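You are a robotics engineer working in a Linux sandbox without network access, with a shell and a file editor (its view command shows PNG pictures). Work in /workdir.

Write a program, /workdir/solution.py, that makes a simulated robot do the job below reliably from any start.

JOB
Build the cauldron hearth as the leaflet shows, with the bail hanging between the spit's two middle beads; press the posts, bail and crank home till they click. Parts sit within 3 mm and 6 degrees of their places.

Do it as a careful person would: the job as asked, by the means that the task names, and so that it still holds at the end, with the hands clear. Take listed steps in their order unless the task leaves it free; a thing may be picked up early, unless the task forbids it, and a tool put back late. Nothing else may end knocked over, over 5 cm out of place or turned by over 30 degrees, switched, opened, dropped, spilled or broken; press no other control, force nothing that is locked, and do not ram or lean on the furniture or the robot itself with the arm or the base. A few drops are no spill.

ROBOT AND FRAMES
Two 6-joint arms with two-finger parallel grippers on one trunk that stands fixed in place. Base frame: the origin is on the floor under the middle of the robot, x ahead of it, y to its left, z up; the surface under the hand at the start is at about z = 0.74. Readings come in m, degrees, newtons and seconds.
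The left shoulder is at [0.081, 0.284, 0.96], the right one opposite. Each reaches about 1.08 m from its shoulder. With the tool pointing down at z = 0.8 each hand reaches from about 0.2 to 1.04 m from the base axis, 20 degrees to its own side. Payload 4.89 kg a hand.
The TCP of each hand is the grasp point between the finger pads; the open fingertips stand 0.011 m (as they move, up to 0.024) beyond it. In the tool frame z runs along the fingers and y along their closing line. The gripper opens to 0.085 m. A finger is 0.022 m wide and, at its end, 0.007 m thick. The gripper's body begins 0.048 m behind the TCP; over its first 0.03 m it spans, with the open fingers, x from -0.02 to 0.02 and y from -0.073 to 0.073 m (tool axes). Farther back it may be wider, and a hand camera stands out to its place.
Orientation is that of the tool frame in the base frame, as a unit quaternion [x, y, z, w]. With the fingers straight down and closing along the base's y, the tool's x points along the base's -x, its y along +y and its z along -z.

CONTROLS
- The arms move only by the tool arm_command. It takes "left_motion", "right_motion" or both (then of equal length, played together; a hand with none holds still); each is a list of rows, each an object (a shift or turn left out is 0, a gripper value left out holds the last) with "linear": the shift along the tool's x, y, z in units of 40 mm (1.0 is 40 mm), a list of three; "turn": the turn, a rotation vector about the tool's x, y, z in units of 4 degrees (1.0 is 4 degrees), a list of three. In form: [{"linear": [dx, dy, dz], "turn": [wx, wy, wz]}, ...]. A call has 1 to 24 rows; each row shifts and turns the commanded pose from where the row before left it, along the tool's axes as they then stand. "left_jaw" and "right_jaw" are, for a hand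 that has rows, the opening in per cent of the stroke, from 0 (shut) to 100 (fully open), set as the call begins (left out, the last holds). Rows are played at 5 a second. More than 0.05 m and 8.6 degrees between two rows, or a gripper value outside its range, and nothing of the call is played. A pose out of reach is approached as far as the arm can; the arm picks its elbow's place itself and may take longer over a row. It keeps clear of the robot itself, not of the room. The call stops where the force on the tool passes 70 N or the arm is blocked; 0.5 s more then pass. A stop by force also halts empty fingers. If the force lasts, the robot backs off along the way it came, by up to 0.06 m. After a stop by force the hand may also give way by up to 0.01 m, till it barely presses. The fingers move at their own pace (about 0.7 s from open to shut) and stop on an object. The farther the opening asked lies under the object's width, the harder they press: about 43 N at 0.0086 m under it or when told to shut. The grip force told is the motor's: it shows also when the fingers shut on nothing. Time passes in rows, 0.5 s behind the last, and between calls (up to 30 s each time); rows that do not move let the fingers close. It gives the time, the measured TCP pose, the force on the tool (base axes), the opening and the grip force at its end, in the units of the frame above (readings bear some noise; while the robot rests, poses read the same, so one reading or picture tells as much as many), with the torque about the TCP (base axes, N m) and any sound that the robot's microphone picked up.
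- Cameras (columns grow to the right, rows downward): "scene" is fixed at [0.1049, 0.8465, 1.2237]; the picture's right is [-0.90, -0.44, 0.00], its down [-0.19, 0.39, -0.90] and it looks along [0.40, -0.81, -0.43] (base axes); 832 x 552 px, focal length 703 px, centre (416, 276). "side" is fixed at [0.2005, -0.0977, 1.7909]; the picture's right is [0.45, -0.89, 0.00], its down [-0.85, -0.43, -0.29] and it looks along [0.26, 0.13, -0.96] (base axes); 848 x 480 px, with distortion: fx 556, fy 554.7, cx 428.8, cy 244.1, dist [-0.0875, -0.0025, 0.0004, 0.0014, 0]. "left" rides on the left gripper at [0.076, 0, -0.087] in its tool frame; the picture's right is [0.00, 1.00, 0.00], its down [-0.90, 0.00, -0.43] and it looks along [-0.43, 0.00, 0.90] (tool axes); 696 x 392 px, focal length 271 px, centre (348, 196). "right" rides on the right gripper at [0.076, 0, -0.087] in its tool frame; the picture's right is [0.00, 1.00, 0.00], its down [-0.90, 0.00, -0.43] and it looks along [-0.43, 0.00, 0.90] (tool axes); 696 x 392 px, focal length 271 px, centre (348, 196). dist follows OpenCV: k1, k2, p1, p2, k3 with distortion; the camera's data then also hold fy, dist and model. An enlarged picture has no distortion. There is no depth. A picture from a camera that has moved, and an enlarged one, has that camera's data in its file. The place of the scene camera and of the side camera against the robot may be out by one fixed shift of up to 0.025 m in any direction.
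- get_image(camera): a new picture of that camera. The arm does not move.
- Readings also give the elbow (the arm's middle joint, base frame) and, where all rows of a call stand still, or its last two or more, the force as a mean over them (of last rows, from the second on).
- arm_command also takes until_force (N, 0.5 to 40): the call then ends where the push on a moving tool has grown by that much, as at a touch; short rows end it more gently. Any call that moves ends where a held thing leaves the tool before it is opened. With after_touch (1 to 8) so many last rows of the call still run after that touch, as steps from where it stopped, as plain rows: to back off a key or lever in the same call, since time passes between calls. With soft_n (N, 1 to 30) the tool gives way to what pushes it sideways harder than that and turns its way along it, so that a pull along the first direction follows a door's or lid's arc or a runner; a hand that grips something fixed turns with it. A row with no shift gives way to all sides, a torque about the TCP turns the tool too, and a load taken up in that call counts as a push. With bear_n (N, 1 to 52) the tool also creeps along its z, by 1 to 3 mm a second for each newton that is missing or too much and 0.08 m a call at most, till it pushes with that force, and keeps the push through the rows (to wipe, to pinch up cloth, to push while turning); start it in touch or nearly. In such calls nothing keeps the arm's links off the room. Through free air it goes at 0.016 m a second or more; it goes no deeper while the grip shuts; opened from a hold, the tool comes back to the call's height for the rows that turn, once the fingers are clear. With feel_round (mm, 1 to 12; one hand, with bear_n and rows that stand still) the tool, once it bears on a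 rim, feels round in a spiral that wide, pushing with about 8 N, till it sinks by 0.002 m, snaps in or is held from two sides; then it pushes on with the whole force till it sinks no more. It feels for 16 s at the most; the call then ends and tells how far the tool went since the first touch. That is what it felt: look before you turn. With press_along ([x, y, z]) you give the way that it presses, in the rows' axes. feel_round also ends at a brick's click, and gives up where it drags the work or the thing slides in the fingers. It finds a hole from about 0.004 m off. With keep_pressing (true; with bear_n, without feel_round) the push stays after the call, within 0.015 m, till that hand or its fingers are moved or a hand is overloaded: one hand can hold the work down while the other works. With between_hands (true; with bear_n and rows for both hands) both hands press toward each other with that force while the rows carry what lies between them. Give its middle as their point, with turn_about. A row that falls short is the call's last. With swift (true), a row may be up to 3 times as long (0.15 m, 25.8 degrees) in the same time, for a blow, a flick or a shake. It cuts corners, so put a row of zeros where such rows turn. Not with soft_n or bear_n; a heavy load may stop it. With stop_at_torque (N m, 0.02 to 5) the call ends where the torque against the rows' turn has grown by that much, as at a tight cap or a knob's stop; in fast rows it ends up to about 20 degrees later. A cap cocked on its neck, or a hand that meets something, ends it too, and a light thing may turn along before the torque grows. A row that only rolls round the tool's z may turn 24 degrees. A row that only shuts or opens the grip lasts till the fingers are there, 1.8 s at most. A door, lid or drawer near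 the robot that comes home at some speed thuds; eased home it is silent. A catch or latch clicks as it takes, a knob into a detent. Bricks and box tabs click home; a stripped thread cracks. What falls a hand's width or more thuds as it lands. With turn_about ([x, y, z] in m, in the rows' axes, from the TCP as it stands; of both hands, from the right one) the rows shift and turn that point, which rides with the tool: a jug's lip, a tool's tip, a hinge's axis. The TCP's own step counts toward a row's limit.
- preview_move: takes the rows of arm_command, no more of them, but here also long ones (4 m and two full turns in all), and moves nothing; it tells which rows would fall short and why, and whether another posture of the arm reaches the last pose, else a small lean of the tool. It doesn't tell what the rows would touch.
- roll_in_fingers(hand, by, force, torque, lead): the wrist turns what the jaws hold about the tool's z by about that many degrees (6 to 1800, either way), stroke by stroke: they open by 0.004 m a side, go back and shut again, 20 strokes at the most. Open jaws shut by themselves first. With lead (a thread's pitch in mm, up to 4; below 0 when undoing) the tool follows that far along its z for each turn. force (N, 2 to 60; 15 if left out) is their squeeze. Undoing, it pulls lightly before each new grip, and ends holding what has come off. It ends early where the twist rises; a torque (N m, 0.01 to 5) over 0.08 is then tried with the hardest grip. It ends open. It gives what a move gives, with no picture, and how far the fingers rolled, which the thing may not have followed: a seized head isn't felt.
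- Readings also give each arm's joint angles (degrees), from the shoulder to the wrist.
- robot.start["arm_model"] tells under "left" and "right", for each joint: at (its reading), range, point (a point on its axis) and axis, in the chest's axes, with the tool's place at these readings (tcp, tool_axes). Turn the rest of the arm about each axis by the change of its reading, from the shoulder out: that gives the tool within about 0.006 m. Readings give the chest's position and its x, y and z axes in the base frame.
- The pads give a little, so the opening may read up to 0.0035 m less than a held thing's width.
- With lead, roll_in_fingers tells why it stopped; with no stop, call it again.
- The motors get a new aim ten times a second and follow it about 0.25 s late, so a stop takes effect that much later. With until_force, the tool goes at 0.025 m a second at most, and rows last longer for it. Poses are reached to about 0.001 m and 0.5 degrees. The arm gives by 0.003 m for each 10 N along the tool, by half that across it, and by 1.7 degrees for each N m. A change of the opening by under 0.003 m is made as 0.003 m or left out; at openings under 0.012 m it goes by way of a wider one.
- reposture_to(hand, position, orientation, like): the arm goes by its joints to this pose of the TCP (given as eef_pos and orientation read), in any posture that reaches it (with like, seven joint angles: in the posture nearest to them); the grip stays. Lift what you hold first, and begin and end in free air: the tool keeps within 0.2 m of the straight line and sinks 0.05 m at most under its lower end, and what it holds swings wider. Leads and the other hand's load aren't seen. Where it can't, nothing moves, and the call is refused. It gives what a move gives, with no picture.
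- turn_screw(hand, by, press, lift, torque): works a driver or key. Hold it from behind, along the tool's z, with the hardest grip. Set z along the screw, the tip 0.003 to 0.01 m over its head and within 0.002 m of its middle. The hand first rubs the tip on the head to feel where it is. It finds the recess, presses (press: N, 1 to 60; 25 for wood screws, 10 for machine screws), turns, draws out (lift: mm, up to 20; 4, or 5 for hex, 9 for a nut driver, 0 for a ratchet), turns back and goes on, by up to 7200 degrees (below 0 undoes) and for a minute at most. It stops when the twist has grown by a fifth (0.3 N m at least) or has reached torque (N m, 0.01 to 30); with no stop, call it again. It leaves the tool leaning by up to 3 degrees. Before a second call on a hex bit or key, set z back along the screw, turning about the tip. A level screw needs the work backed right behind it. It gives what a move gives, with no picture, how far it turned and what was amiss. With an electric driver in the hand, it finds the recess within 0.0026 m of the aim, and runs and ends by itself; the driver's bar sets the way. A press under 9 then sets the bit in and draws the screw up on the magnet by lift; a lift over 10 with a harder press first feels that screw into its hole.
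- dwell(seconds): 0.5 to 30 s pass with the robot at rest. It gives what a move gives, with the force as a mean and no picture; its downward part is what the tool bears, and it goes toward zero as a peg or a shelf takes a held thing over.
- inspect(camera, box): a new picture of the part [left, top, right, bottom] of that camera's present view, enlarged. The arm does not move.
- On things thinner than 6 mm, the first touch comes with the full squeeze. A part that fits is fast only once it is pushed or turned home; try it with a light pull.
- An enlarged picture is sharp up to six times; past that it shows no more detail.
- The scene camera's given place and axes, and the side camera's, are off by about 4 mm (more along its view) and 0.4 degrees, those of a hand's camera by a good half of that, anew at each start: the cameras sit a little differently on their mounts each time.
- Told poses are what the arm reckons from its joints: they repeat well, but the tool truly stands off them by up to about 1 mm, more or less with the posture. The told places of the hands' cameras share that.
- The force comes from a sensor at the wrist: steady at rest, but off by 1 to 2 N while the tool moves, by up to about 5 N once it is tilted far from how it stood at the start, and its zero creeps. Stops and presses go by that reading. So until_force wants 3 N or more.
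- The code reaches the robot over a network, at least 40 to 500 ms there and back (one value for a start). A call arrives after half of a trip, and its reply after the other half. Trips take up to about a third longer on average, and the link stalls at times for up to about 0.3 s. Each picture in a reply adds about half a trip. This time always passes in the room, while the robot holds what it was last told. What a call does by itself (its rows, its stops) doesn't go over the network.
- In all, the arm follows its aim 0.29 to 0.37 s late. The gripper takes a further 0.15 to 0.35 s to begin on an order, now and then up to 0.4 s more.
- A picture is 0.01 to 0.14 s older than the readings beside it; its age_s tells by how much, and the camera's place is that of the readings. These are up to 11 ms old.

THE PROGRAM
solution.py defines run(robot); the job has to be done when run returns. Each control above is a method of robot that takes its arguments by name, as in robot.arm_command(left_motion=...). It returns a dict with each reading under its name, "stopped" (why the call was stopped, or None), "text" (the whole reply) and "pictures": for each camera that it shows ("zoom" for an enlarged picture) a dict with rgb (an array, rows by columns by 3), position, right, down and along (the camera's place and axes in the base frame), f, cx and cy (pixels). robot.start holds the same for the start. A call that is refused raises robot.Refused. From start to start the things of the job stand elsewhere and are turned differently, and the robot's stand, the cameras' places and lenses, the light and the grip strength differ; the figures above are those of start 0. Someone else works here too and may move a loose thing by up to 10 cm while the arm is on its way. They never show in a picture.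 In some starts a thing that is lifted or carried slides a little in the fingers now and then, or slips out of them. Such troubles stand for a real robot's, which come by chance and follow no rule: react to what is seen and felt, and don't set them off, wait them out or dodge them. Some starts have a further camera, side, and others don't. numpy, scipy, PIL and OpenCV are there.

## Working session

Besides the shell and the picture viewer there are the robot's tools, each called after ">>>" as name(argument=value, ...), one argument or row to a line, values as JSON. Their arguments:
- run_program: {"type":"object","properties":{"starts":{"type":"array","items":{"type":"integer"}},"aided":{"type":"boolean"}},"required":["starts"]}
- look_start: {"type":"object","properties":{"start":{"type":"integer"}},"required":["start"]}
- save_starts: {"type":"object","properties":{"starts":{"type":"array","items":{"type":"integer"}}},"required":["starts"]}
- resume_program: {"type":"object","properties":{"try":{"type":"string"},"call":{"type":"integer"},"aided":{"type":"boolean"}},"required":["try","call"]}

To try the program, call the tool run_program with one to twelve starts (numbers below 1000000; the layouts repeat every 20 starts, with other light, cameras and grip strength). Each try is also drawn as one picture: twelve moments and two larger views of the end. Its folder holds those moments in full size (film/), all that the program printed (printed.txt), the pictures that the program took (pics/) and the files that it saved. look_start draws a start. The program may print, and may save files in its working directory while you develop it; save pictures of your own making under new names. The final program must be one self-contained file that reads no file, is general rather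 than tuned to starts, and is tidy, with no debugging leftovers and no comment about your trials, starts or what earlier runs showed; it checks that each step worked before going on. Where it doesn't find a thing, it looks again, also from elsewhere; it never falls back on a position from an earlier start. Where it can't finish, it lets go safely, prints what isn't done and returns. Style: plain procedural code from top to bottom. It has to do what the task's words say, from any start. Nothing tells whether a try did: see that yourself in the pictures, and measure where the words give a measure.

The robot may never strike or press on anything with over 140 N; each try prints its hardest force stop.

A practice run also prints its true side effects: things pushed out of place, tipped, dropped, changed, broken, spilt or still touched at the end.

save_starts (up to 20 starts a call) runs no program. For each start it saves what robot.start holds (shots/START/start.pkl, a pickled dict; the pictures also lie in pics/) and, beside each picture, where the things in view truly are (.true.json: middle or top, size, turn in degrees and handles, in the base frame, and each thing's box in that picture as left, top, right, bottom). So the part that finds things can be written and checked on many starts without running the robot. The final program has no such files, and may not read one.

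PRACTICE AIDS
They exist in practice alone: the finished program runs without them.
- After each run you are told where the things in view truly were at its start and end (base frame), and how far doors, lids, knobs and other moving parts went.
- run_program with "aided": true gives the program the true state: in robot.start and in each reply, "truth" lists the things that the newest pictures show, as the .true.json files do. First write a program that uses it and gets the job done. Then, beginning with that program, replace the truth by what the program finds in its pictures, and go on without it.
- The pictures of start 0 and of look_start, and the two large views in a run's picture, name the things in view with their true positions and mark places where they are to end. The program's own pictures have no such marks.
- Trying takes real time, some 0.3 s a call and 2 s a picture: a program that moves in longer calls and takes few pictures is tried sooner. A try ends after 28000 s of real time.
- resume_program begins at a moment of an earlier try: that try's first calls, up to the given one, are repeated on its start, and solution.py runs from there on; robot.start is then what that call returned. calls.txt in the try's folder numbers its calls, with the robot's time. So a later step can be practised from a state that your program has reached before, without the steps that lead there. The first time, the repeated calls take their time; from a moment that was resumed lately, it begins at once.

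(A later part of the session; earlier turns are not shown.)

```bash
cd /workdir/dev/src; cat 10_geom* 20_shapes* 30_parts*
```

```text
import cv2
import numpy as np
from scipy.spatial import cKDTree
from scipy.spatial.transform import Rotation

MM = 0.001
X, Y, Z = np.eye(3)


# ---------------------------------------------------------------- poses (4 x 4 matrices)

def shift(*v):
    T = np.eye(4)
    T[:3, 3] = np.ravel(v)
    return T


def turn(axis, degrees):
    T = np.eye(4)
    T[:3, :3] = Rotation.from_rotvec(unit(axis) * np.radians(degrees)).as_matrix()
    return T


def unit(v):
    v = np.asarray(v, float)
    return v / np.maximum(np.linalg.norm(v, axis=-1, keepdims=True), 1e-12)


def length(v):
    return float(np.linalg.norm(v))


def inv(T):
    return np.linalg.inv(T)


def apply(T, points):
    return np.asarray(points, float) @ T[:3, :3].T + T[:3, 3]


def frame(origin, z, x):
    """The pose at origin with this z axis and its x axis as near to x as can be."""
    z = unit(z)
    y = unit(np.cross(z, x))
    T = shift(origin)
    T[:3, :3] = np.column_stack([np.cross(y, z), y, z])
    return T


def nudged(T, twist):
    """T shifted by twist[:3] and turned about its own origin by twist[3:], both in base axes."""
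    out = shift(T[:3, 3] + twist[:3])
    out[:3, :3] = Rotation.from_rotvec(twist[3:]).as_matrix() @ T[:3, :3]
    return out


def twist_between(A, B):
    return np.r_[B[:3, 3] - A[:3, 3], Rotation.from_matrix(B[:3, :3] @ A[:3, :3].T).as_rotvec()]


def angle(a, b):
    return float(np.degrees(np.arccos(np.clip(unit(a) @ unit(b), -1, 1))))


def heading(v):
    return float(np.degrees(np.arctan2(v[1], v[0])))


def bearing(degrees):
    return np.array([np.cos(np.radians(degrees)), np.sin(np.radians(degrees)), 0.0])


# ---------------------------------------------------------------- triangle meshes (sizes in mm)

def solid(points, faces):
    points, faces = np.asarray(points, float) * MM, np.asarray(faces)
    if np.linalg.det(points[faces]).sum() < 0:
        faces = faces[:, ::-1]
    return points, faces


def band(rings, sides):
    """The faces that join so many rings of so many points each."""
    i, j = np.meshgrid(np.arange(rings - 1) * sides, np.arange(sides))
    a, b = (i + j).ravel(), (i + (j + 1) % sides).ravel()
    return np.r_[np.c_[a, b, b + sides], np.c_[a, b + sides, a + sides]]


def lathe(profile, sides=32):
    """A solid turned about z from (radius, height) pairs: a ring if they make a loop, else closed at both ends."""
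    if profile[0] != profile[-1]:
        profile = [(0.01, profile[0][1])] + list(profile) + [(0.01, profile[-1][1])]
    a = np.arange(sides) * 2 * np.pi / sides
    points = np.concatenate([np.c_[r * np.cos(a), r * np.sin(a), np.full(sides, z)] for r, z in profile])
    return solid(points, band(len(profile), sides))


def plate(outline, low, high):
    """An anticlockwise outline in x and y, drawn out along z."""
    outline, n = np.array(outline, float), len(outline)
    left, cap = list(range(n)), []
    while len(left) > 2:
        ear = left[:3]
        a, b, c = outline[ear]
        others = outline[left[3:]]
        covered = (side_of(a, b, others) > 0) & (side_of(b, c, others) > 0) & (side_of(c, a, others) >= 0)
        if side_of(a, b, c) > 0 and not covered.any():
            cap.append(ear)
            left.pop(1)
        left = left[1:] + left[:1]
    points = np.r_[np.c_[outline, np.full(n, low)], np.c_[outline, np.full(n, high)]]
    return solid(points, np.r_[band(2, n), np.array(cap)[:, ::-1], np.array(cap) + n])


def side_of(a, b, p):
    return (b[..., 0] - a[..., 0]) * (p[..., 1] - a[..., 1]) - (b[..., 1] - a[..., 1]) * (p[..., 0] - a[..., 0])


def mirrored(half):
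    return list(half) + [(-x, y) for x, y in half[::-1] if x > 0]


def block(x, y, z):
    return plate([(x[0], y[0]), (x[1], y[0]), (x[1], y[1]), (x[0], y[1])], *z)


def placed(piece, T):
    return apply(T, piece[0]), piece[1]


def at(x, y, z=0.0):
    return shift(x * MM, y * MM, z * MM)


def rod(a, b, radius):
    along = np.subtract(b, a)
    piece = lathe([(radius, 0), (radius, length(along))], 16)
    return placed(piece, frame(np.multiply(a, MM), along, [0.1, 1, 0]))


def ring(radius, z, x=0.0, y=0.0):
    return [(x + radius * np.cos(a), y + radius * np.sin(a), z) for a in np.arange(32) * np.pi / 16]


def oblong(x, y, half_x, half_y, z=0.0):
    return [(x + i * half_x, y + j * half_y, z) for i, j in ((-1, -1), (1, -1), (1, 1), (-1, 1))]


def shape(pieces, drawn=(), crease=50, rough=(0, 0)):
    """Joins pieces into one mesh with its edges. drawn: closed lines that show on its faces.

    rough: by how much the real surface strays from it, and from what radius on.
    """
    starts = np.cumsum([0] + [len(points) for points, _ in pieces])
    points = np.concatenate([points for points, _ in pieces])
    faces = np.concatenate([faces + start for (_, faces), start in zip(pieces, starts)])
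    corners = points[faces]
    normals = unit(np.cross(corners[:, 1] - corners[:, 0], corners[:, 2] - corners[:, 0]))
    sides = np.sort(faces[:, [0, 1, 1, 2, 2, 0]].reshape(-1, 2), axis=1)
    order = np.lexsort(sides.T)
    twin = (sides[order[:-1]] == sides[order[1:]]).all(1)
    first, second = order[:-1][twin], order[1:][twin]
    bend = (normals[first // 3] * normals[second // 3]).sum(1)
    first, second, bend = first[bend < 0.99999], second[bend < 0.99999], bend[bend < 0.99999]
    lines = [np.stack([loop, np.roll(loop, 1, axis=0)], 1) * MM for loop in map(np.array, drawn)]
    return dict(points=points, faces=faces, normals=normals, edges=points[sides[first]],
                beside=np.c_[first // 3, second // 3], sharp=bend < np.cos(np.radians(crease)),
                lines=np.concatenate(lines + [np.zeros((0, 2, 3))]), rough=np.multiply(rough, MM))


def cloud(pieces, gap=2.5):
    """Points about gap mm apart on the faces and edges of these pieces."""
    form, chance, gap = shape(pieces), np.random.default_rng(0), gap * MM
    corners = form['points'][form['faces']]
    areas = np.linalg.norm(np.cross(corners[:, 1] - corners[:, 0], corners[:, 2] - corners[:, 0]), axis=1) / 2
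    picked = chance.choice(len(areas), int(6 * areas.sum() / gap ** 2), p=areas / areas.sum())
    points = [np.linspace(a, b, int(length(b - a) / gap) + 2) for a, b in form['edges'][form['sharp']]]
    points.append((corners[picked] * chance.dirichlet(np.ones(3), len(picked))[..., None]).sum(1))
    points = np.concatenate(points)
    return points[np.unique(np.round(points / gap), axis=0, return_index=True)[1]]


# ---------------------------------------------------------------- the kit (sizes in mm)

ON_EDGE = turn(X, 90)
PEGS = dict(stone=[36 * bearing(72 * k)[:2] for k in range(5)], broom=[(46, 76)], pumpkin=[(-46, 76), (-46, -76)])


def kind(pieces, colour=None, core=(0,), drawn=(), crease=50, symmetry=0, rests=(Z,), gap=2.5, rough=(0, 0), holder=(), twins=()):
    """A kind of thing. core: the pieces that have its colour. symmetry: how many turns about z look alike, 0 if all.

    rests: for each way that it can lie, which of its directions is up. twins: turns that leave it looking nearly the same.
    holder: what it stands in, the first way up, till it is taken out and becomes the kind under 'bare'.
    """
    inner = []
    for k in core:
        points = cloud([pieces[k]], gap)
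        for corners, _ in holder:
            points = points[((points < corners.min(0) - MM) | (points > corners.max(0) + MM)).any(1)]
        for point in points[np.random.default_rng(1).choice(len(points), 48 // len(core))]:
            inner.append(points[np.linalg.norm(points - point, axis=1) < 8 * MM].mean(0))
    points = cloud(pieces, gap)
    middle = (points.min(0) + points.max(0)) / 2
    entry = dict(form=shape(pieces + list(holder), drawn, crease, rough), colour=colour, core=np.array(inner), cloud=points,
                 middle=middle, centre=points.mean(0), radius=np.linalg.norm(points - middle, axis=1).max(),
                 symmetry=symmetry, rests=rests, twins=twins, lift=0.0)
    if holder:
        stand = cloud(holder)
        entry.update(rests=rests[:1], holder=stand, lift=(points @ rests[0]).min() - (stand @ rests[0]).min(),
                     bare=kind(pieces, colour, core, drawn, crease, symmetry, rests[1:], gap, rough, (), twins))
    return entry


def cut_out(half, thickness):
    return placed(plate(mirrored(half), -thickness / 2, thickness / 2), ON_EDGE)


def gear(inner, outer, colour, lean):
    rim = lathe([(inner + 1, 0), (outer, 0), (outer, 2.4), (inner, 2.4), (inner, 0), (inner + 1, 0)])
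    hub = lathe([(3, 0), (5.4, 0), (5.4, 9.6), (5, 10), (2.4, 10), (1.9, 9.5), (1.9, 0.5), (2.4, 0), (3, 0)], 24)
    teeth = [(outer + 1) * bearing(a) for a in range(0, 360, 8)]
    entry = kind([rim, hub], colour, (0, 0, 1), crease=35, rough=(1, outer - 0.5),
                 rests=(Z, turn(Y, lean)[:3, :3] @ -Z))
    entry['cloud'] = np.r_[entry['cloud'], np.multiply(teeth, MM), (teeth + 2.4 * Z) * MM]
    return entry


def catalogue():
    peg = lathe([(2.95, 0), (2.95, 6.4), (2.35, 7)], 12)
    bead = [(5.8 * np.cos(a), 5.5 * np.sin(a)) for a in np.radians(np.arange(-67.5, 90, 22.5))]
    dome = [(14 * np.cos(a), 26.2 + 14 * np.sin(a)) for a in np.radians(np.arange(0, 90, 15))]
    bubble = lathe([(3.2 * np.cos(a), 3.2 * np.sin(a)) for a in np.radians(np.arange(0, 90, 22.5))], 16)
    lug = lathe([(4.4, 27.5), (4.4, 38), (2.2, 38), (2.2, 29)], 16)
    return {
        'mat': kind([block((-259, 259), (-359, 359), (-6, 0))], 'mat', symmetry=2, gap=40),
        'leaflet': kind([placed(block((0, 3), (-210, 210), (8, 305)), turn(Y, 30)), block((0, 197), (-210, 210), (0, 2)),
                         placed(plate([(8, 2), (190, 2), (125, 200)], -150, 150), ON_EDGE)], 'white', symmetry=1, gap=10),
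        'base': kind([block((-66, 66), (-100, 100), (-16, 0))] + [placed(peg, at(*p)) for p in sum(PEGS.values(), [])],
                     'slate', symmetry=1, gap=3.5,
                     drawn=[ring(18.4, 0), oblong(0, 72, 12.15, 3.15), oblong(0, -72, 12.15, 3.15),
                            oblong(48, -72, 3.15, 9.15)]),
        'light': kind([lathe([(16.8, 0), (18, 1.2), (18, 13.8), (16.8, 15)]),
                       lathe([(2.4, 15), (4, 19), (3.6, 24), (0.2, 33)], 12)], 'ember', crease=35,
                      rests=(Z, X, X - Z)),
        'stone': kind([lathe([(9.7, 0), (10.7, 4.3), (10.6, 10), (8.7, 13.3), (5, 15)], 24)], 'grey', crease=60, rough=(0.7, 4.5),
                      rests=(Z, X, -Z)),
        'pumpkin': kind([lathe([(10, 0), (12.5, 3.7), (13.8, 9.4), (12.5, 15.4), (8.5, 19.3), (3, 20)], 24),
                         lathe([(2.2, 19), (2.2, 25)], 10)], 'orange', crease=60, rough=(0.5, 4.5),
                        rests=(Z, X, 0.7 * X - Z)),
        'broom': kind([lathe([(10.7, 0), (9.8, 13.8), (6.8, 27.2), (4.5, 33.4)], 24),
                       lathe([(2.33, 33.4), (2.33, 92)], 12)], 'straw', crease=60, rests=(Z, X + 0.09 * Z)),
        'headstone': kind([cut_out([(9, -9.5), (9, 0), (14, 0)] + dome + [(0, 40.2)], 6)], 'white', symmetry=2,
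                          rests=(Z, Y), holder=[block((-15.3, 15.3), (-9.3, 9.3), (-9.5, 0))]),
        'post': kind([cut_out([(11, -9.5), (12, -8.5), (12, 0), (18, 0), (18, 5), (8, 22), (7, 120), (12, 144), (7.5, 144),
                               (1.85, 134), (1.85, 131.3), (0.8, 130)], 6)], 'brown', symmetry=2, rests=(Z, Y),
                     holder=[block((-24.3, 24.3), (-9.3, 9.3), (-9.5, 14.5))]),
        'cauldron': kind([lathe([(12, 5), (20.5, 8.7), (27.4, 18.2), (28.95, 26.2), (27, 34.8), (23.4, 42.5), (25.4, 44.5),
                                 (25.4, 46.3), (25.1, 47), (21, 47), (20, 45.9), (20, 11.5)])]
                         + [placed(lug, at(x, 0)) for x in (-32.1, 32.1)]
                         + [placed(lathe([(2, 0), (3, 8)], 10), turn(Z, a) @ at(15.7, 0)) for a in (45, 135, 225, 315)],
                         'black', (0, 0, 1, 2), crease=40, symmetry=2, twins=[turn(Z, a) for a in (9, -9, 18, -18)]),
        'plug': kind([lathe([(18, 0), (19.4, 1.5), (19.4, 29.6), (18, 31.1), (7.05, 31.2), (7.05, 42), (5, 48.2)])]
                     + [placed(bubble, turn(Z, a) @ at(13.25, 0, 31)) for a in range(0, 360, 60)],
                     'green', crease=35, symmetry=6, rests=(Z, X), twins=[turn(Z, a) for a in (15, 30, 45)]),
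        'bail': kind([rod((x, 0, 25.5), (0, 0, 62.3), 1.4) for x in (-32, 32)]
                     + [rod((x, 0, 0), (x, 0, 25.5), 1.4) for x in (-32, 32)], 'wire', (0, 1), symmetry=2, rests=(Z, Y),
                     holder=[block((x - 7, x + 7), (-7, 7), (0, 14)) for x in (-32, 32)], gap=1.5),
        'spit': kind([placed(lathe(bead, 20), at(0, 0, z)) for z in (-63.3, -7.4, 7.4, 63.3)]
                     + [lathe([(1.65, -84), (1.65, 108)], 16)], 'red', (0, 1, 2, 3), rests=(X, X), twins=[turn(X, 180)],
                     holder=[block((-15.5, 4), (-10, 10), (z - 4, z + 4)) for z in (-35, 35)]),
        'big gear': gear(13.1, 17.5, 'brass', 30),
        'little gear': gear(8.7, 11.5, 'steel', 47),
        'crank': kind([lathe([(7, 0), (7, 13), (6, 14)]), block((5, 22.7), (-3.25, 3.25), (0.5, 5)),
                       placed(lathe([(3.2, 0.3), (3.2, 18.3), (2.5, 19)], 20), at(20.8, 0))], 'red', (0, 0, 1, 2),
                      crease=35, symmetry=1, gap=1.5,
                      rests=(Y - 0.186 * X, -Y - 0.186 * X, Z, 0.2 * X - Z)),
    }


KINDS = catalogue()
```

```bash
cd /workdir/dev/src; cat 40_fit.py 45_find.py
```

```text
# ---------------------------------------------------------------- fitting shapes to pictures

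def as_view(picture, camera):
    told = shift(picture['position'])
    axes = np.column_stack([picture['right'], picture['down'], picture['along']])
    told[:3, :3] = Rotation.from_matrix(axes).as_matrix()
    lab = cv2.cvtColor(picture['rgb'].astype(np.float32) / 255, cv2.COLOR_RGB2Lab)
    return dict(pose=told @ camera['correction'], told=told, camera=camera, f=picture['f'], rgb=picture['rgb'],
                centre=np.array([picture['cx'], picture['cy']]) - 0.5,
                lab=cv2.GaussianBlur(lab, (0, 0), 0.8) * np.float32([1, 1.5, 1.5]), screens=[])


def project(view, points):
    """Pixels and depths of points of the base frame."""
    c = apply(inv(view['pose']), points)
    return c[..., :2] / np.maximum(c[..., 2:], 1e-3) * view['f'] + view['centre'], c[..., 2]


def rays(view, pixels):
    flat = (np.asarray(pixels, float) - view['centre']) / view['f']
    return np.concatenate([flat, np.ones_like(flat[..., :1])], -1) @ view['pose'][:3, :3].T


def on_level(view, pixels, z):
    d, eye = rays(view, pixels), view['pose'][:3, 3]
    return eye + d * (z - eye[2]) / d[..., 2:]


def in_picture(view, pixels, margin=3):
    size = np.array(view['rgb'].shape[1::-1])
    return ((pixels > margin) & (pixels < size - 1 - margin)).all(-1)


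def sample(image, pixels):
    pixels = pixels.astype(np.float32)
    return cv2.remap(image, pixels[..., 0], pixels[..., 1], cv2.INTER_LINEAR, borderMode=cv2.BORDER_REPLICATE)


def facing(form, T, view):
    eye = apply(inv(T), view['pose'][:3, 3])
    return ((eye - form['points'][form['faces'][:, 0]]) * form['normals']).sum(1) > 0


def hidden(view, points, solids):
    """Which points lie behind one of the solids, given as (shape, pose)."""
    pixels, depth = project(view, points)
    out = np.zeros(len(points), bool)
    for form, T in solids:
        uv, z = project(view, apply(T, form['points']))
        faces = form['faces'][facing(form, T, view) & (z[form['faces']] > 0.01).all(1)]
        corners = uv[faces]
        low, high = corners.min(1), corners.max(1)
        i, j = np.nonzero((pixels[:, :1] >= low[:, 0]) & (pixels[:, :1] <= high[:, 0])
                          & (pixels[:, 1:] >= low[:, 1]) & (pixels[:, 1:] <= high[:, 1]))
        a, b, c = corners[j].transpose(1, 0, 2)
        shares = np.c_[side_of(b, c, pixels[i]), side_of(c, a, pixels[i]), side_of(a, b, pixels[i])]
        shares /= np.minimum(shares.sum(1, keepdims=True), -1e-12)
        nearness = (shares / z[faces[j]]).sum(1)
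        out[i[(shares > 0).all(1) & (nearness * (depth[i] - 0.4 * MM) > 1)]] = True
    return out


def outline(view, form, T, others=(), count=260):
    """Points on the visible edges of a shape: its frame's coordinates and each edge's normal in the picture."""
    front = facing(form, T, view)[form['beside']]
    shown = (front[:, 0] != front[:, 1]) | (form['sharp'] & front.any(1))
    edges = np.r_[form['edges'][shown], form['lines']]
    ends, depth = project(view, apply(T, edges))
    step = ends[:, 1] - ends[:, 0]
    span = np.linalg.norm(step, axis=1) * (depth > 0.02).all(1)
    total = np.cumsum(span)
    marks = np.arange(0.5, min(total[-1] / 2.5, 20 * count)) * max(2.5, total[-1] / (20 * count))
    k = np.minimum(np.searchsorted(total, marks), len(span) - 1)
    points = edges[k, 1] + (edges[k, 0] - edges[k, 1]) * ((total[k] - marks) / np.maximum(span[k], 1e-9))[:, None]
    keep = np.flatnonzero(in_picture(view, project(view, apply(T, points))[0]))
    keep = keep[::len(keep) // (2 * count) + 1]
    keep = keep[~hidden(view, apply(T, points[keep]), [(form, T)] + list(others) + view['screens'])]
    return points[keep], unit(step[k[keep]] @ [[0, 1], [-1, 0]])


def edge_strength(view, pixels, normals, reach):
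    """How sharply the colour changes along each normal, out to reach pixels on both sides."""
    gap = max(0.7, reach / 30)
    offsets = np.arange(-np.ceil(reach / gap) - 2, np.ceil(reach / gap) + 3) * gap
    lines = pixels[:, None] + normals[:, None] * offsets[:, None]
    along = (normals @ [[0, 1], [-1, 0]])[:, None]
    colour = sum(sample(view['lab'], lines + along * s) for s in (-3, -1.5, 0, 1.5, 3)) / 5
    sideways = (sample(view['lab'], lines + along * 1.5) - sample(view['lab'], lines - along * 1.5)) / 3
    across = np.linalg.norm(colour[:, 2:] - colour[:, :-2], axis=2) / (2 * gap)
    strength = across - 0.5 * np.linalg.norm(sideways[:, 1:-1], axis=2)
    return offsets[1:-1], np.maximum(strength, 0) * in_picture(view, lines[:, 1:-1], 1), across


def edges_near(view, pixels, normals, reach):
    """The four clearest edges along each normal: their offsets in pixels and their clearness from 0 to 1."""
    offsets, strength, across = edge_strength(view, pixels, normals, reach)
    before, here, after = across[:, :-2], across[:, 1:-1], across[:, 2:]
    peaks = np.where((here > before) & (here >= after), strength[:, 1:-1], 0)
    exact = offsets[1:-1] + (offsets[1] - offsets[0]) * (after - before) / np.maximum(
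        2 * (2 * here - before - after), 1e-6)
    best = np.argsort(-peaks, axis=1)[:, :4]
    peaks = np.take_along_axis(peaks, best, 1)
    return np.take_along_axis(exact, best, 1) * (peaks > 0), peaks ** 2 / (peaks ** 2 + 1.2 ** 2)


def body(form, T, slack_mm, slack_degrees, axes=None, only_in=None):
    """A shape to be fitted, with how far it may be off along and about the axes of a pose, or else the base frame's."""
    axes = shift(T[:3, 3]) if axes is None else axes
    slack = np.r_[np.ones(3) * slack_mm * MM, np.radians(np.ones(3) * slack_degrees)]
    carry = np.eye(6)
    carry[:3, 3:] = np.cross(np.eye(3), axes[:3, 3] - T[:3, 3]).T
    carry = np.kron(np.eye(2), axes[:3, :3].T) @ carry / slack[:, None]
    return dict(form=form, pose=T, guess=T, trust=carry.T @ carry, only_in=only_in)


def matches(view, item, others, reach):
    """Edges near a body's outline (offsets in m), and how a shift or turn of the body changes the offsets."""
    local, normals = outline(view, item['form'], item['pose'], others)
    if len(local) < 8:
        return None
    points = apply(item['pose'], local)
    pixels, depth = project(view, points)
    pixel, (rough, beyond) = np.median(depth) / view['f'], item['form']['rough']
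    offsets, clearness = edges_near(view, pixels, normals, max(3.0, reach / pixel, 2.5 * rough / pixel))
    push = np.c_[normals, -(normals * (pixels - view['centre'])).sum(1) / view['f']] @ view['pose'][:3, :3].T
    return dict(points=points, push=push, offsets=offsets * (depth / view['f'])[:, None], clearness=clearness,
                blur=np.maximum(pixel, rough * (np.hypot(local[:, :1], local[:, 1:2]) > beyond)))


def lever(match, origin):
    return np.c_[match['push'], np.cross(match['points'] - origin, match['push'])]


def fit(views, bodies, reach=3 * MM, cameras=()):
    """Moves the bodies till their outlines lie on the pictures' edges, and scores each by the share that does.

    cameras: (views, slack in mm, slack in degrees) for views whose common camera may be off too.
    """
    cameras = [(group, body(None, np.eye(4), mm, degrees)) for group, mm, degrees in cameras]
    unknowns = list(bodies) + [error for _, error in cameras]
    size = 6 * len(unknowns)
    reaches = [reach * 0.6 ** k for k in range(12) if reach * 0.6 ** k > 0.5 * MM] + [0.5 * MM, 0.4 * MM]
    for reach in reaches:
        found = []
        for view in views:
            present = [b for b in bodies if b['only_in'] is None or b['only_in'] is view]
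            for item in present:
                n = [b is item for b in bodies].index(True)
                match = matches(view, item, [(b['form'], b['pose']) for b in present if b is not item], reach)
                if match is None:
                    continue
                J = np.zeros((len(match['points']), size))
                J[:, 6 * n:6 * n + 6] = lever(match, item['pose'][:3, 3])
                for k, (group, _) in enumerate(cameras, len(bodies)):
                    if any(view is member for member in group):
                        J[:, 6 * k:6 * k + 6] = -lever(match, view['pose'][:3, 3]) @ np.kron(
                            np.eye(2), view['pose'][:3, :3])
                found.append((item, match, J))
        step = np.zeros(size)
        for width in reach * np.array([0.6, 0.5, 0.4, 0.35]):
            H, g = np.zeros((size, size)), np.zeros(size)
            for n, item in enumerate(unknowns):
                H[6 * n:6 * n + 6, 6 * n:6 * n + 6] = item['trust']
                g[6 * n:6 * n + 6] = item['trust'] @ twist_between(item['pose'], item['guess'])
            for _, match, J in found:
                spread = np.maximum(width, 0.7 * match['blur'])
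                odds = match['clearness'] * np.exp(-0.5 * ((match['offsets'] - (J @ step)[:, None]) / spread) ** 2)
                odds *= min(1.0, 60 / len(J)) / (odds.sum(1, keepdims=True) + 0.15) / spread ** 2
                H += J.T @ (J * odds.sum(1)[:, None])
                g += J.T @ (odds * match['offsets']).sum(1)
            step = np.linalg.solve(H, g)
        for n, item in enumerate(unknowns):
            item['pose'] = nudged(item['pose'], step[6 * n:6 * n + 6])
            item['doubt'] = np.sqrt(np.diag(np.linalg.inv(H))[6 * n:6 * n + 6])
        for k, (group, _) in enumerate(cameras, len(bodies)):
            for view in group:
                view['pose'] = view['pose'] @ nudged(np.eye(4), step[6 * k:6 * k + 6])
    for item in bodies:
        hits = [(m['clearness'] * (abs(m['offsets'] - (J @ step)[:, None]) < np.maximum(0.3 * MM, m['blur']))).max(1)
                for owner, m, J in found if owner is item]
        item['scores'] = [float(h.mean()) for h in hits]
        item['score'] = float(np.concatenate(hits).mean()) if hits else 0.0



# ---------------------------------------------------------------- finding things

# Against the mat: log(red / green), log(blue / green) and log(brightness), as (middle, spread).
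COLOURS = dict(mat=((0, 0, -0.1), (0.025, 0.025, 0.4)), table=((0.23, -0.23, 0), (0.04, 0.05, 0.4)),
               white=((0.07, -0.02, 0.1), (0.025, 0.06, 0.6)), grey=((0.062, 0.015, 0), (0.025, 0.03, 0.45)),
               slate=((0.035, 0.04, -0.5), (0.03, 0.03, 0.3)), black=((0.06, 0.05, -1.5), (0.06, 0.06, 0.6)),
               ember=((0.8, -0.36, -0.4), (0.12, 0.2, 0.5)), orange=((0.66, -0.8, -0.35), (0.09, 0.18, 0.5)),
               straw=((0.24, -0.63, -0.45), (0.08, 0.16, 0.4)), brown=((0.3, -0.22, -1.1), (0.09, 0.1, 0.35)),
               green=((-0.49, -0.9, 0), (0.15, 0.35, 0.5)), red=((0.9, -0.06, -0.8), (0.25, 0.12, 0.45)),
               brass=((0.19, -0.44, -0.3), (0.07, 0.11, 0.6)), wire=((0.04, -0.03, -0.6), (0.15, 0.15, 0.25)),
               steel=((0.07, 0.01, 0.1), (0.032, 0.045, 1.0)))
WORKSPACE = np.array([[0.15, -0.65], [1.05, 0.65]])
ROOM = {}
THINGS = []


def tint(view):
    level = np.log(cv2.GaussianBlur(view['rgb'].astype(np.float32), (0, 0), 1.0) + 4)
    return np.dstack([level[..., 0] - level[..., 1], level[..., 2] - level[..., 1], level[..., 1]])


def colour_cast(views):
    """The mat's hue as a camera shows it: the one that is common together with the table's."""
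    hues = np.concatenate([tint(view)[::4, ::4, :2].reshape(-1, 2) for view in views])
    counts = cv2.GaussianBlur(np.histogram2d(*hues.T, bins=200, range=[(-1, 1)] * 2)[0], (0, 0), 1.5)
    both = counts * np.roll(counts, np.round(np.multiply(COLOURS['table'][0][:2], -100)).astype(int), (0, 1))
    return (np.array(np.unravel_index(both.argmax(), both.shape)) - 99.5) / 100


def likeness(view, colour):
    """How much each pixel has this colour, from 0 to 1, and whether nothing is in front of it."""
    values = tint(view) - np.float32([*view['camera']['cast'], 0])
    values[view['rgb'].min(2) > 235, :2] = COLOURS['steel'][0][:2]
    plain = np.minimum(*[np.linalg.norm(values[..., :2] - COLOURS[c][0][:2], axis=2) for c in ('mat', 'table')]) < 0.04
    if colour == 'wire':
        values[..., 2] -= cv2.morphologyEx(values[..., 2], cv2.MORPH_CLOSE, np.ones((int(view['f'] / 40),) * 2))
    else:
        values[..., 2] -= np.median(values[..., 2][plain] if plain.any() else values[..., 2])
    middle, spread = np.float32(COLOURS[colour])
    clear = np.pad(np.ones(np.subtract(plain.shape, 2), np.float32), 1)
    for form, T in view['screens']:
        pixels, depth = project(view, apply(T, form['points']))
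        for face in form['faces'][(depth[form['faces']] > 0.01).all(1)]:
            cv2.fillConvexPoly(clear, np.round(pixels[face]).astype(np.int32), 0)
    return np.dstack([np.exp(-0.5 * (((values - middle) / spread) ** 2).sum(2)) * clear, clear])


def ground(points):
    """The height of the table, the mat or the base under each point."""
    height = np.full(np.shape(points)[:-1], ROOM['table'])
    for name in ('mat', 'base'):
        if name in ROOM:
            local, half = apply(inv(ROOM[name]['pose']), points), KINDS[name]['form']['points'].max(0)
            height[(abs(local[..., :2]) < half[:2]).all(-1)] = ROOM[name]['pose'][2, 3]
    return height


def resting(entry, up):
    """The pose of a kind that lies with this direction up, over the origin of a floor."""
    T = inv(frame([0, 0, 0], up, X if abs(unit(up)[0]) < 0.9 else Z))
    return shift(*-apply(T, entry['centre'])[:2], entry['lift'] - apply(T, entry['cloud'])[:, 2].min()) @ T


def laid(entry, T):
    """T as a thing would lie there: on its nearest side, and tipped if it reaches over an edge."""
    ups = list(unit(entry['rests']))
    if entry['symmetry'] not in (1, 2):
        ups = [turn(Z, heading(T[2, :3]))[:3, :3] @ up for up in ups]
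    elif entry['symmetry'] == 2:
        ups += [up * [-1, -1, 1] for up in ups]
    centre = apply(T, entry['centre'])

    def set_down(pose, tip):
        pose = shift(centre) @ tip @ shift(-apply(pose, entry['centre'])) @ pose
        points = apply(pose, entry['cloud'])
        return shift(0, 0, entry['lift'] + (ground(points) - points[:, 2]).max()) @ pose

    def height(pose):
        return apply(pose, entry['centre'])[2]

    now = T[:3, :3] @ min(ups, key=lambda up: angle(up, T[2, :3]))
    T = set_down(T, turn(np.cross(now, Z), angle(now, Z)))
    tips = [turn(bearing(heading(ROOM['mat']['pose'][:3, 0]) + a), 3) for a in range(0, 360, 45)]
    for _ in range(0 if 'holder' in entry else 13):
        tipped = min((set_down(T, tip) for tip in tips), key=height)
        if height(tipped) > height(T) - 0.03 * MM:
            break
        T = tipped
    return T


def ways_round(entry, up, step):
    """The turns about the vertical that look different for a kind that lies with this direction up."""
    full = 360 if angle(up, Z) % 180 > 1 else 360 / entry['symmetry'] if entry['symmetry'] else 1
    return [turn(Z, degrees) for degrees in np.arange(0, full, step)]


def plan_grid(low, high, cell):
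    return np.stack(np.meshgrid(*[np.arange(a, b, cell) for a, b in zip(low, high)], [0.0], indexing='ij'), -1)[:, :, 0]


def agreement(views, images, points):
    """From 0 to 1, how well all the views that see each point show the images' colour there."""
    seen = np.array([sample(image, project(view, points)[0]) for view, image in zip(views, images)])
    logs = np.log(seen[..., 0] + 0.1) * seen[..., 1]
    return np.exp((logs.sum(0) + 0.1 * np.log(0.1)) / (seen[..., 1].sum(0) + 0.1)) - 0.1


def patch(views, colour, z):
    """The points of the largest patch of this colour at this height."""
    grid = plan_grid(*WORKSPACE, 3 * MM) + z * Z
    lit = (agreement(views, [likeness(view, colour) for view in views], grid) > 0.3).astype(np.uint8)
    lit = cv2.morphologyEx(cv2.morphologyEx(lit, cv2.MORPH_CLOSE, np.ones((3, 3))), cv2.MORPH_OPEN, np.ones((5, 5)))
    labels = cv2.connectedComponents(lit)[1]
    return grid[labels == np.bincount(labels[labels > 0], minlength=1).argmax()]


def squared_up(points):
    """The pose in the middle of the tightest rectangle round level points, its x axis away from the robot."""
    middle, _, degrees = cv2.minAreaRect(np.float32(points[:, :2]))
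    return shift(*middle, points[0, 2]) @ turn(Z, (degrees + 45) % 90 - 45)


def colour_peaks(entry, rests, views, count):
    """The likeliest poses of this kind, by where its colour shows in the pictures."""
    cell = 2.5 * MM
    grid = plan_grid(*WORKSPACE, cell)
    grid[..., 2] = ground(grid)
    images = [likeness(view, entry['colour']) for view in views]
    layers = {}

    def values(points, cells):
        steps = np.round(points / [cell, cell, 2 * cell]).astype(int)
        for k in set(steps[:, 2]) - set(layers):
            layers[k] = np.pad(agreement(views, images, grid + 2 * cell * k * Z), 60)
        return np.array([layers[k][cells[0] + i + 60, cells[1] + j + 60] for i, j, k in steps])

    support = sum(agreement(views, [likeness(view, colour) for view in views], grid) for colour in ('mat', 'table', 'slate'))
    support = cv2.morphologyEx(np.uint8(support > 0.3), cv2.MORPH_CLOSE, np.ones((29, 29)))
    peaks = []
    for up in rests:
        rest = resting(entry, up)
        core, points = apply(rest, entry['core']), apply(rest, entry['cloud'])
        span = np.linalg.norm(points[:, :2], axis=1).max()
        ways = np.array([bearing(a) for a in range(0, 360, 15)])
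        halo = points[(points @ ways.T).argmax(0)] + 3 * cell * ways
        halo[:, 2] = np.median(core[:, 2])
        lit = values(core[::6] * Z, np.indices(support.shape)).max(0) > 0.15
        cells = np.nonzero(cv2.dilate(np.uint8(lit), np.ones((int(min(span, 0.02) * 2 / cell) | 1,) * 2)) & support)
        turns = ways_round(entry, up, min(20, np.degrees(1.5 * cell / span)))
        scores = np.array([values(apply(T, core), cells).mean(0) - np.sort(values(apply(T, halo), cells), 0)[-4:].mean(0)
                           for T in turns])
        best, places = scores.max(0), grid[cells]
        for _ in range(count if len(best) else 0):
            k = best.argmax()
            if best[k] > 0.11:
                peaks.append((best[k], shift(places[k]) @ turns[scores[:, k].argmax()] @ rest))
            best[np.linalg.norm(places - places[k], axis=1) < 0.02] = 0
    return sorted(peaks, key=lambda peak: -peak[0])


def middle_of(thing):
    return apply(thing['pose'], thing['kind']['middle'])


def cloud_of(*things):
    return np.concatenate([apply(thing['pose'], thing['kind']['cloud']) for thing in things])


def beside(things, *excepted):
    return [thing for thing in things if not any(thing is t for t in excepted)]


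def family(thing):
    """A thing with all that is fitted to it."""
    return [thing] + [t for part in THINGS if part['on'] is thing for t in family(part)]


def move_thing(thing, T):
    change = T @ inv(thing['pose'])
    for member in family(thing):
        member['pose'] = change @ member['pose']


def solids_of(things):
    return [(thing['kind']['form'], thing['pose']) for thing in things]


def joined(things):
    """One shape for several things, in the frame of the first."""
    first = things[0]['kind']['form']
    pieces = [placed((form['points'], form['faces']), inv(things[0]['pose']) @ T) for form, T in solids_of(things)]
    return dict(shape(pieces, crease=40), lines=first['lines']) if len(things) > 1 else first


def best_views(point, views):
    """The pictures that show a point in most detail."""
    views = [view for view in views if in_picture(view, project(view, point)[0], 10)]
    return sorted(views, key=lambda view: project(view, point)[1] / view['f'])[:4]


def colour_share(entry, T, views):
    seen = [sample(likeness(view, entry['colour']), project(view, apply(T, entry['core']))[0][None])[..., 0].mean()
            for view in best_views(apply(T, entry['middle']), views)]
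    return np.mean(seen or [0.0])


def examine(entry, T, views, twins=True):
    """Fits a thing that rests near T to the pictures that show it best, and gives its score and its pose."""
    near = best_views(apply(T, entry['middle']), views) if entry['radius'] < 0.09 else views
    for reach, tilt, rise in ((10, 2, 1), (4, 4, 2), (1.5, 1, 1)):
        T = laid(entry, T)
        if reach < 2 and np.ptp(ground(apply(T, entry['cloud']))) == 0:
            tilt, rise = 0.2, 0.05
        item = body(entry['form'], T, [4, 4, rise], [tilt, tilt, 20], shift(apply(T, entry['middle'])))
        fit(near, [item], reach * MM)
        T = item['pose']
    toppled = angle(entry['rests'][0], T[2, :3]) > 40 and entry['symmetry'] != 1 and len(entry['rests']) > 1
    trials = [(item['score'] - 0.12 * toppled, T)]
    for twin in entry['twins'] if twins else ():
        score, U = examine(entry, T @ twin, views, False)
        trials.append((score - 0.015, U))
    return max(trials, key=lambda trial: trial[0])


def find(entry, count, views, known, toppled):
    """The poses of up to count things of this kind, other than the known things."""
    rests = entry['rests'] if toppled or entry['symmetry'] == 1 else entry['rests'][:1]
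    taken = cKDTree(cloud_of(*known))

    def vacant(T):
        return np.median(taken.query(apply(T, entry['core']))[0]) > 4 * MM

    peaks = [(score, T) for score, T in colour_peaks(entry, rests, views, 9) if vacant(T)]
    trials = [(min(1, score / 0.2),) + examine(entry, T, views) for score, T in peaks]
    poses = []
    for colour, edges, T in sorted(trials, key=lambda trial: -trial[0] * trial[1]):
        apart = all(length(apply(T, entry['centre']) - apply(U, entry['centre'])) > 0.018 for U in poses)
        if colour * edges > 0.4 and apart and vacant(T) and len(poses) < count:
            poses.append(T)
    return poses


def refit(thing, views):
    """Fits a loose thing anew, trying the other ways that it can lie too. False if it isn't there."""
    entry = thing['kind']
    trials = [examine(entry, thing['pose'], views, entry['symmetry'] > 0)]
    if trials[0][0] < 0.68 and 'holder' not in entry and colour_share(entry, trials[0][1], views) > 0.1:
        place = shift(apply(trials[0][1], entry['centre']))
        trials += [examine(entry, place @ spin @ resting(entry, up), views)
                   for up in entry['rests'] for spin in ways_round(entry, up, 30)]
    score, T = max(trials, key=lambda trial: trial[0])
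    there = score > 0.45 and colour_share(entry, T, views) > 0.15
    log('refit', thing['name'], round(score, 2), round(colour_share(entry, T, views), 2), 'moved', (apply(T, entry['centre']) - apply(thing['pose'], entry['centre'])) / MM, 'tilt', round(angle(T[:3, 2], Z), 1), len(trials))
    snap('refit_' + thing['name'], views if len(views) < 4 else [], [dict(form=entry['form'], pose=T)])
    if there:
        move_thing(thing, T)
    return there
```

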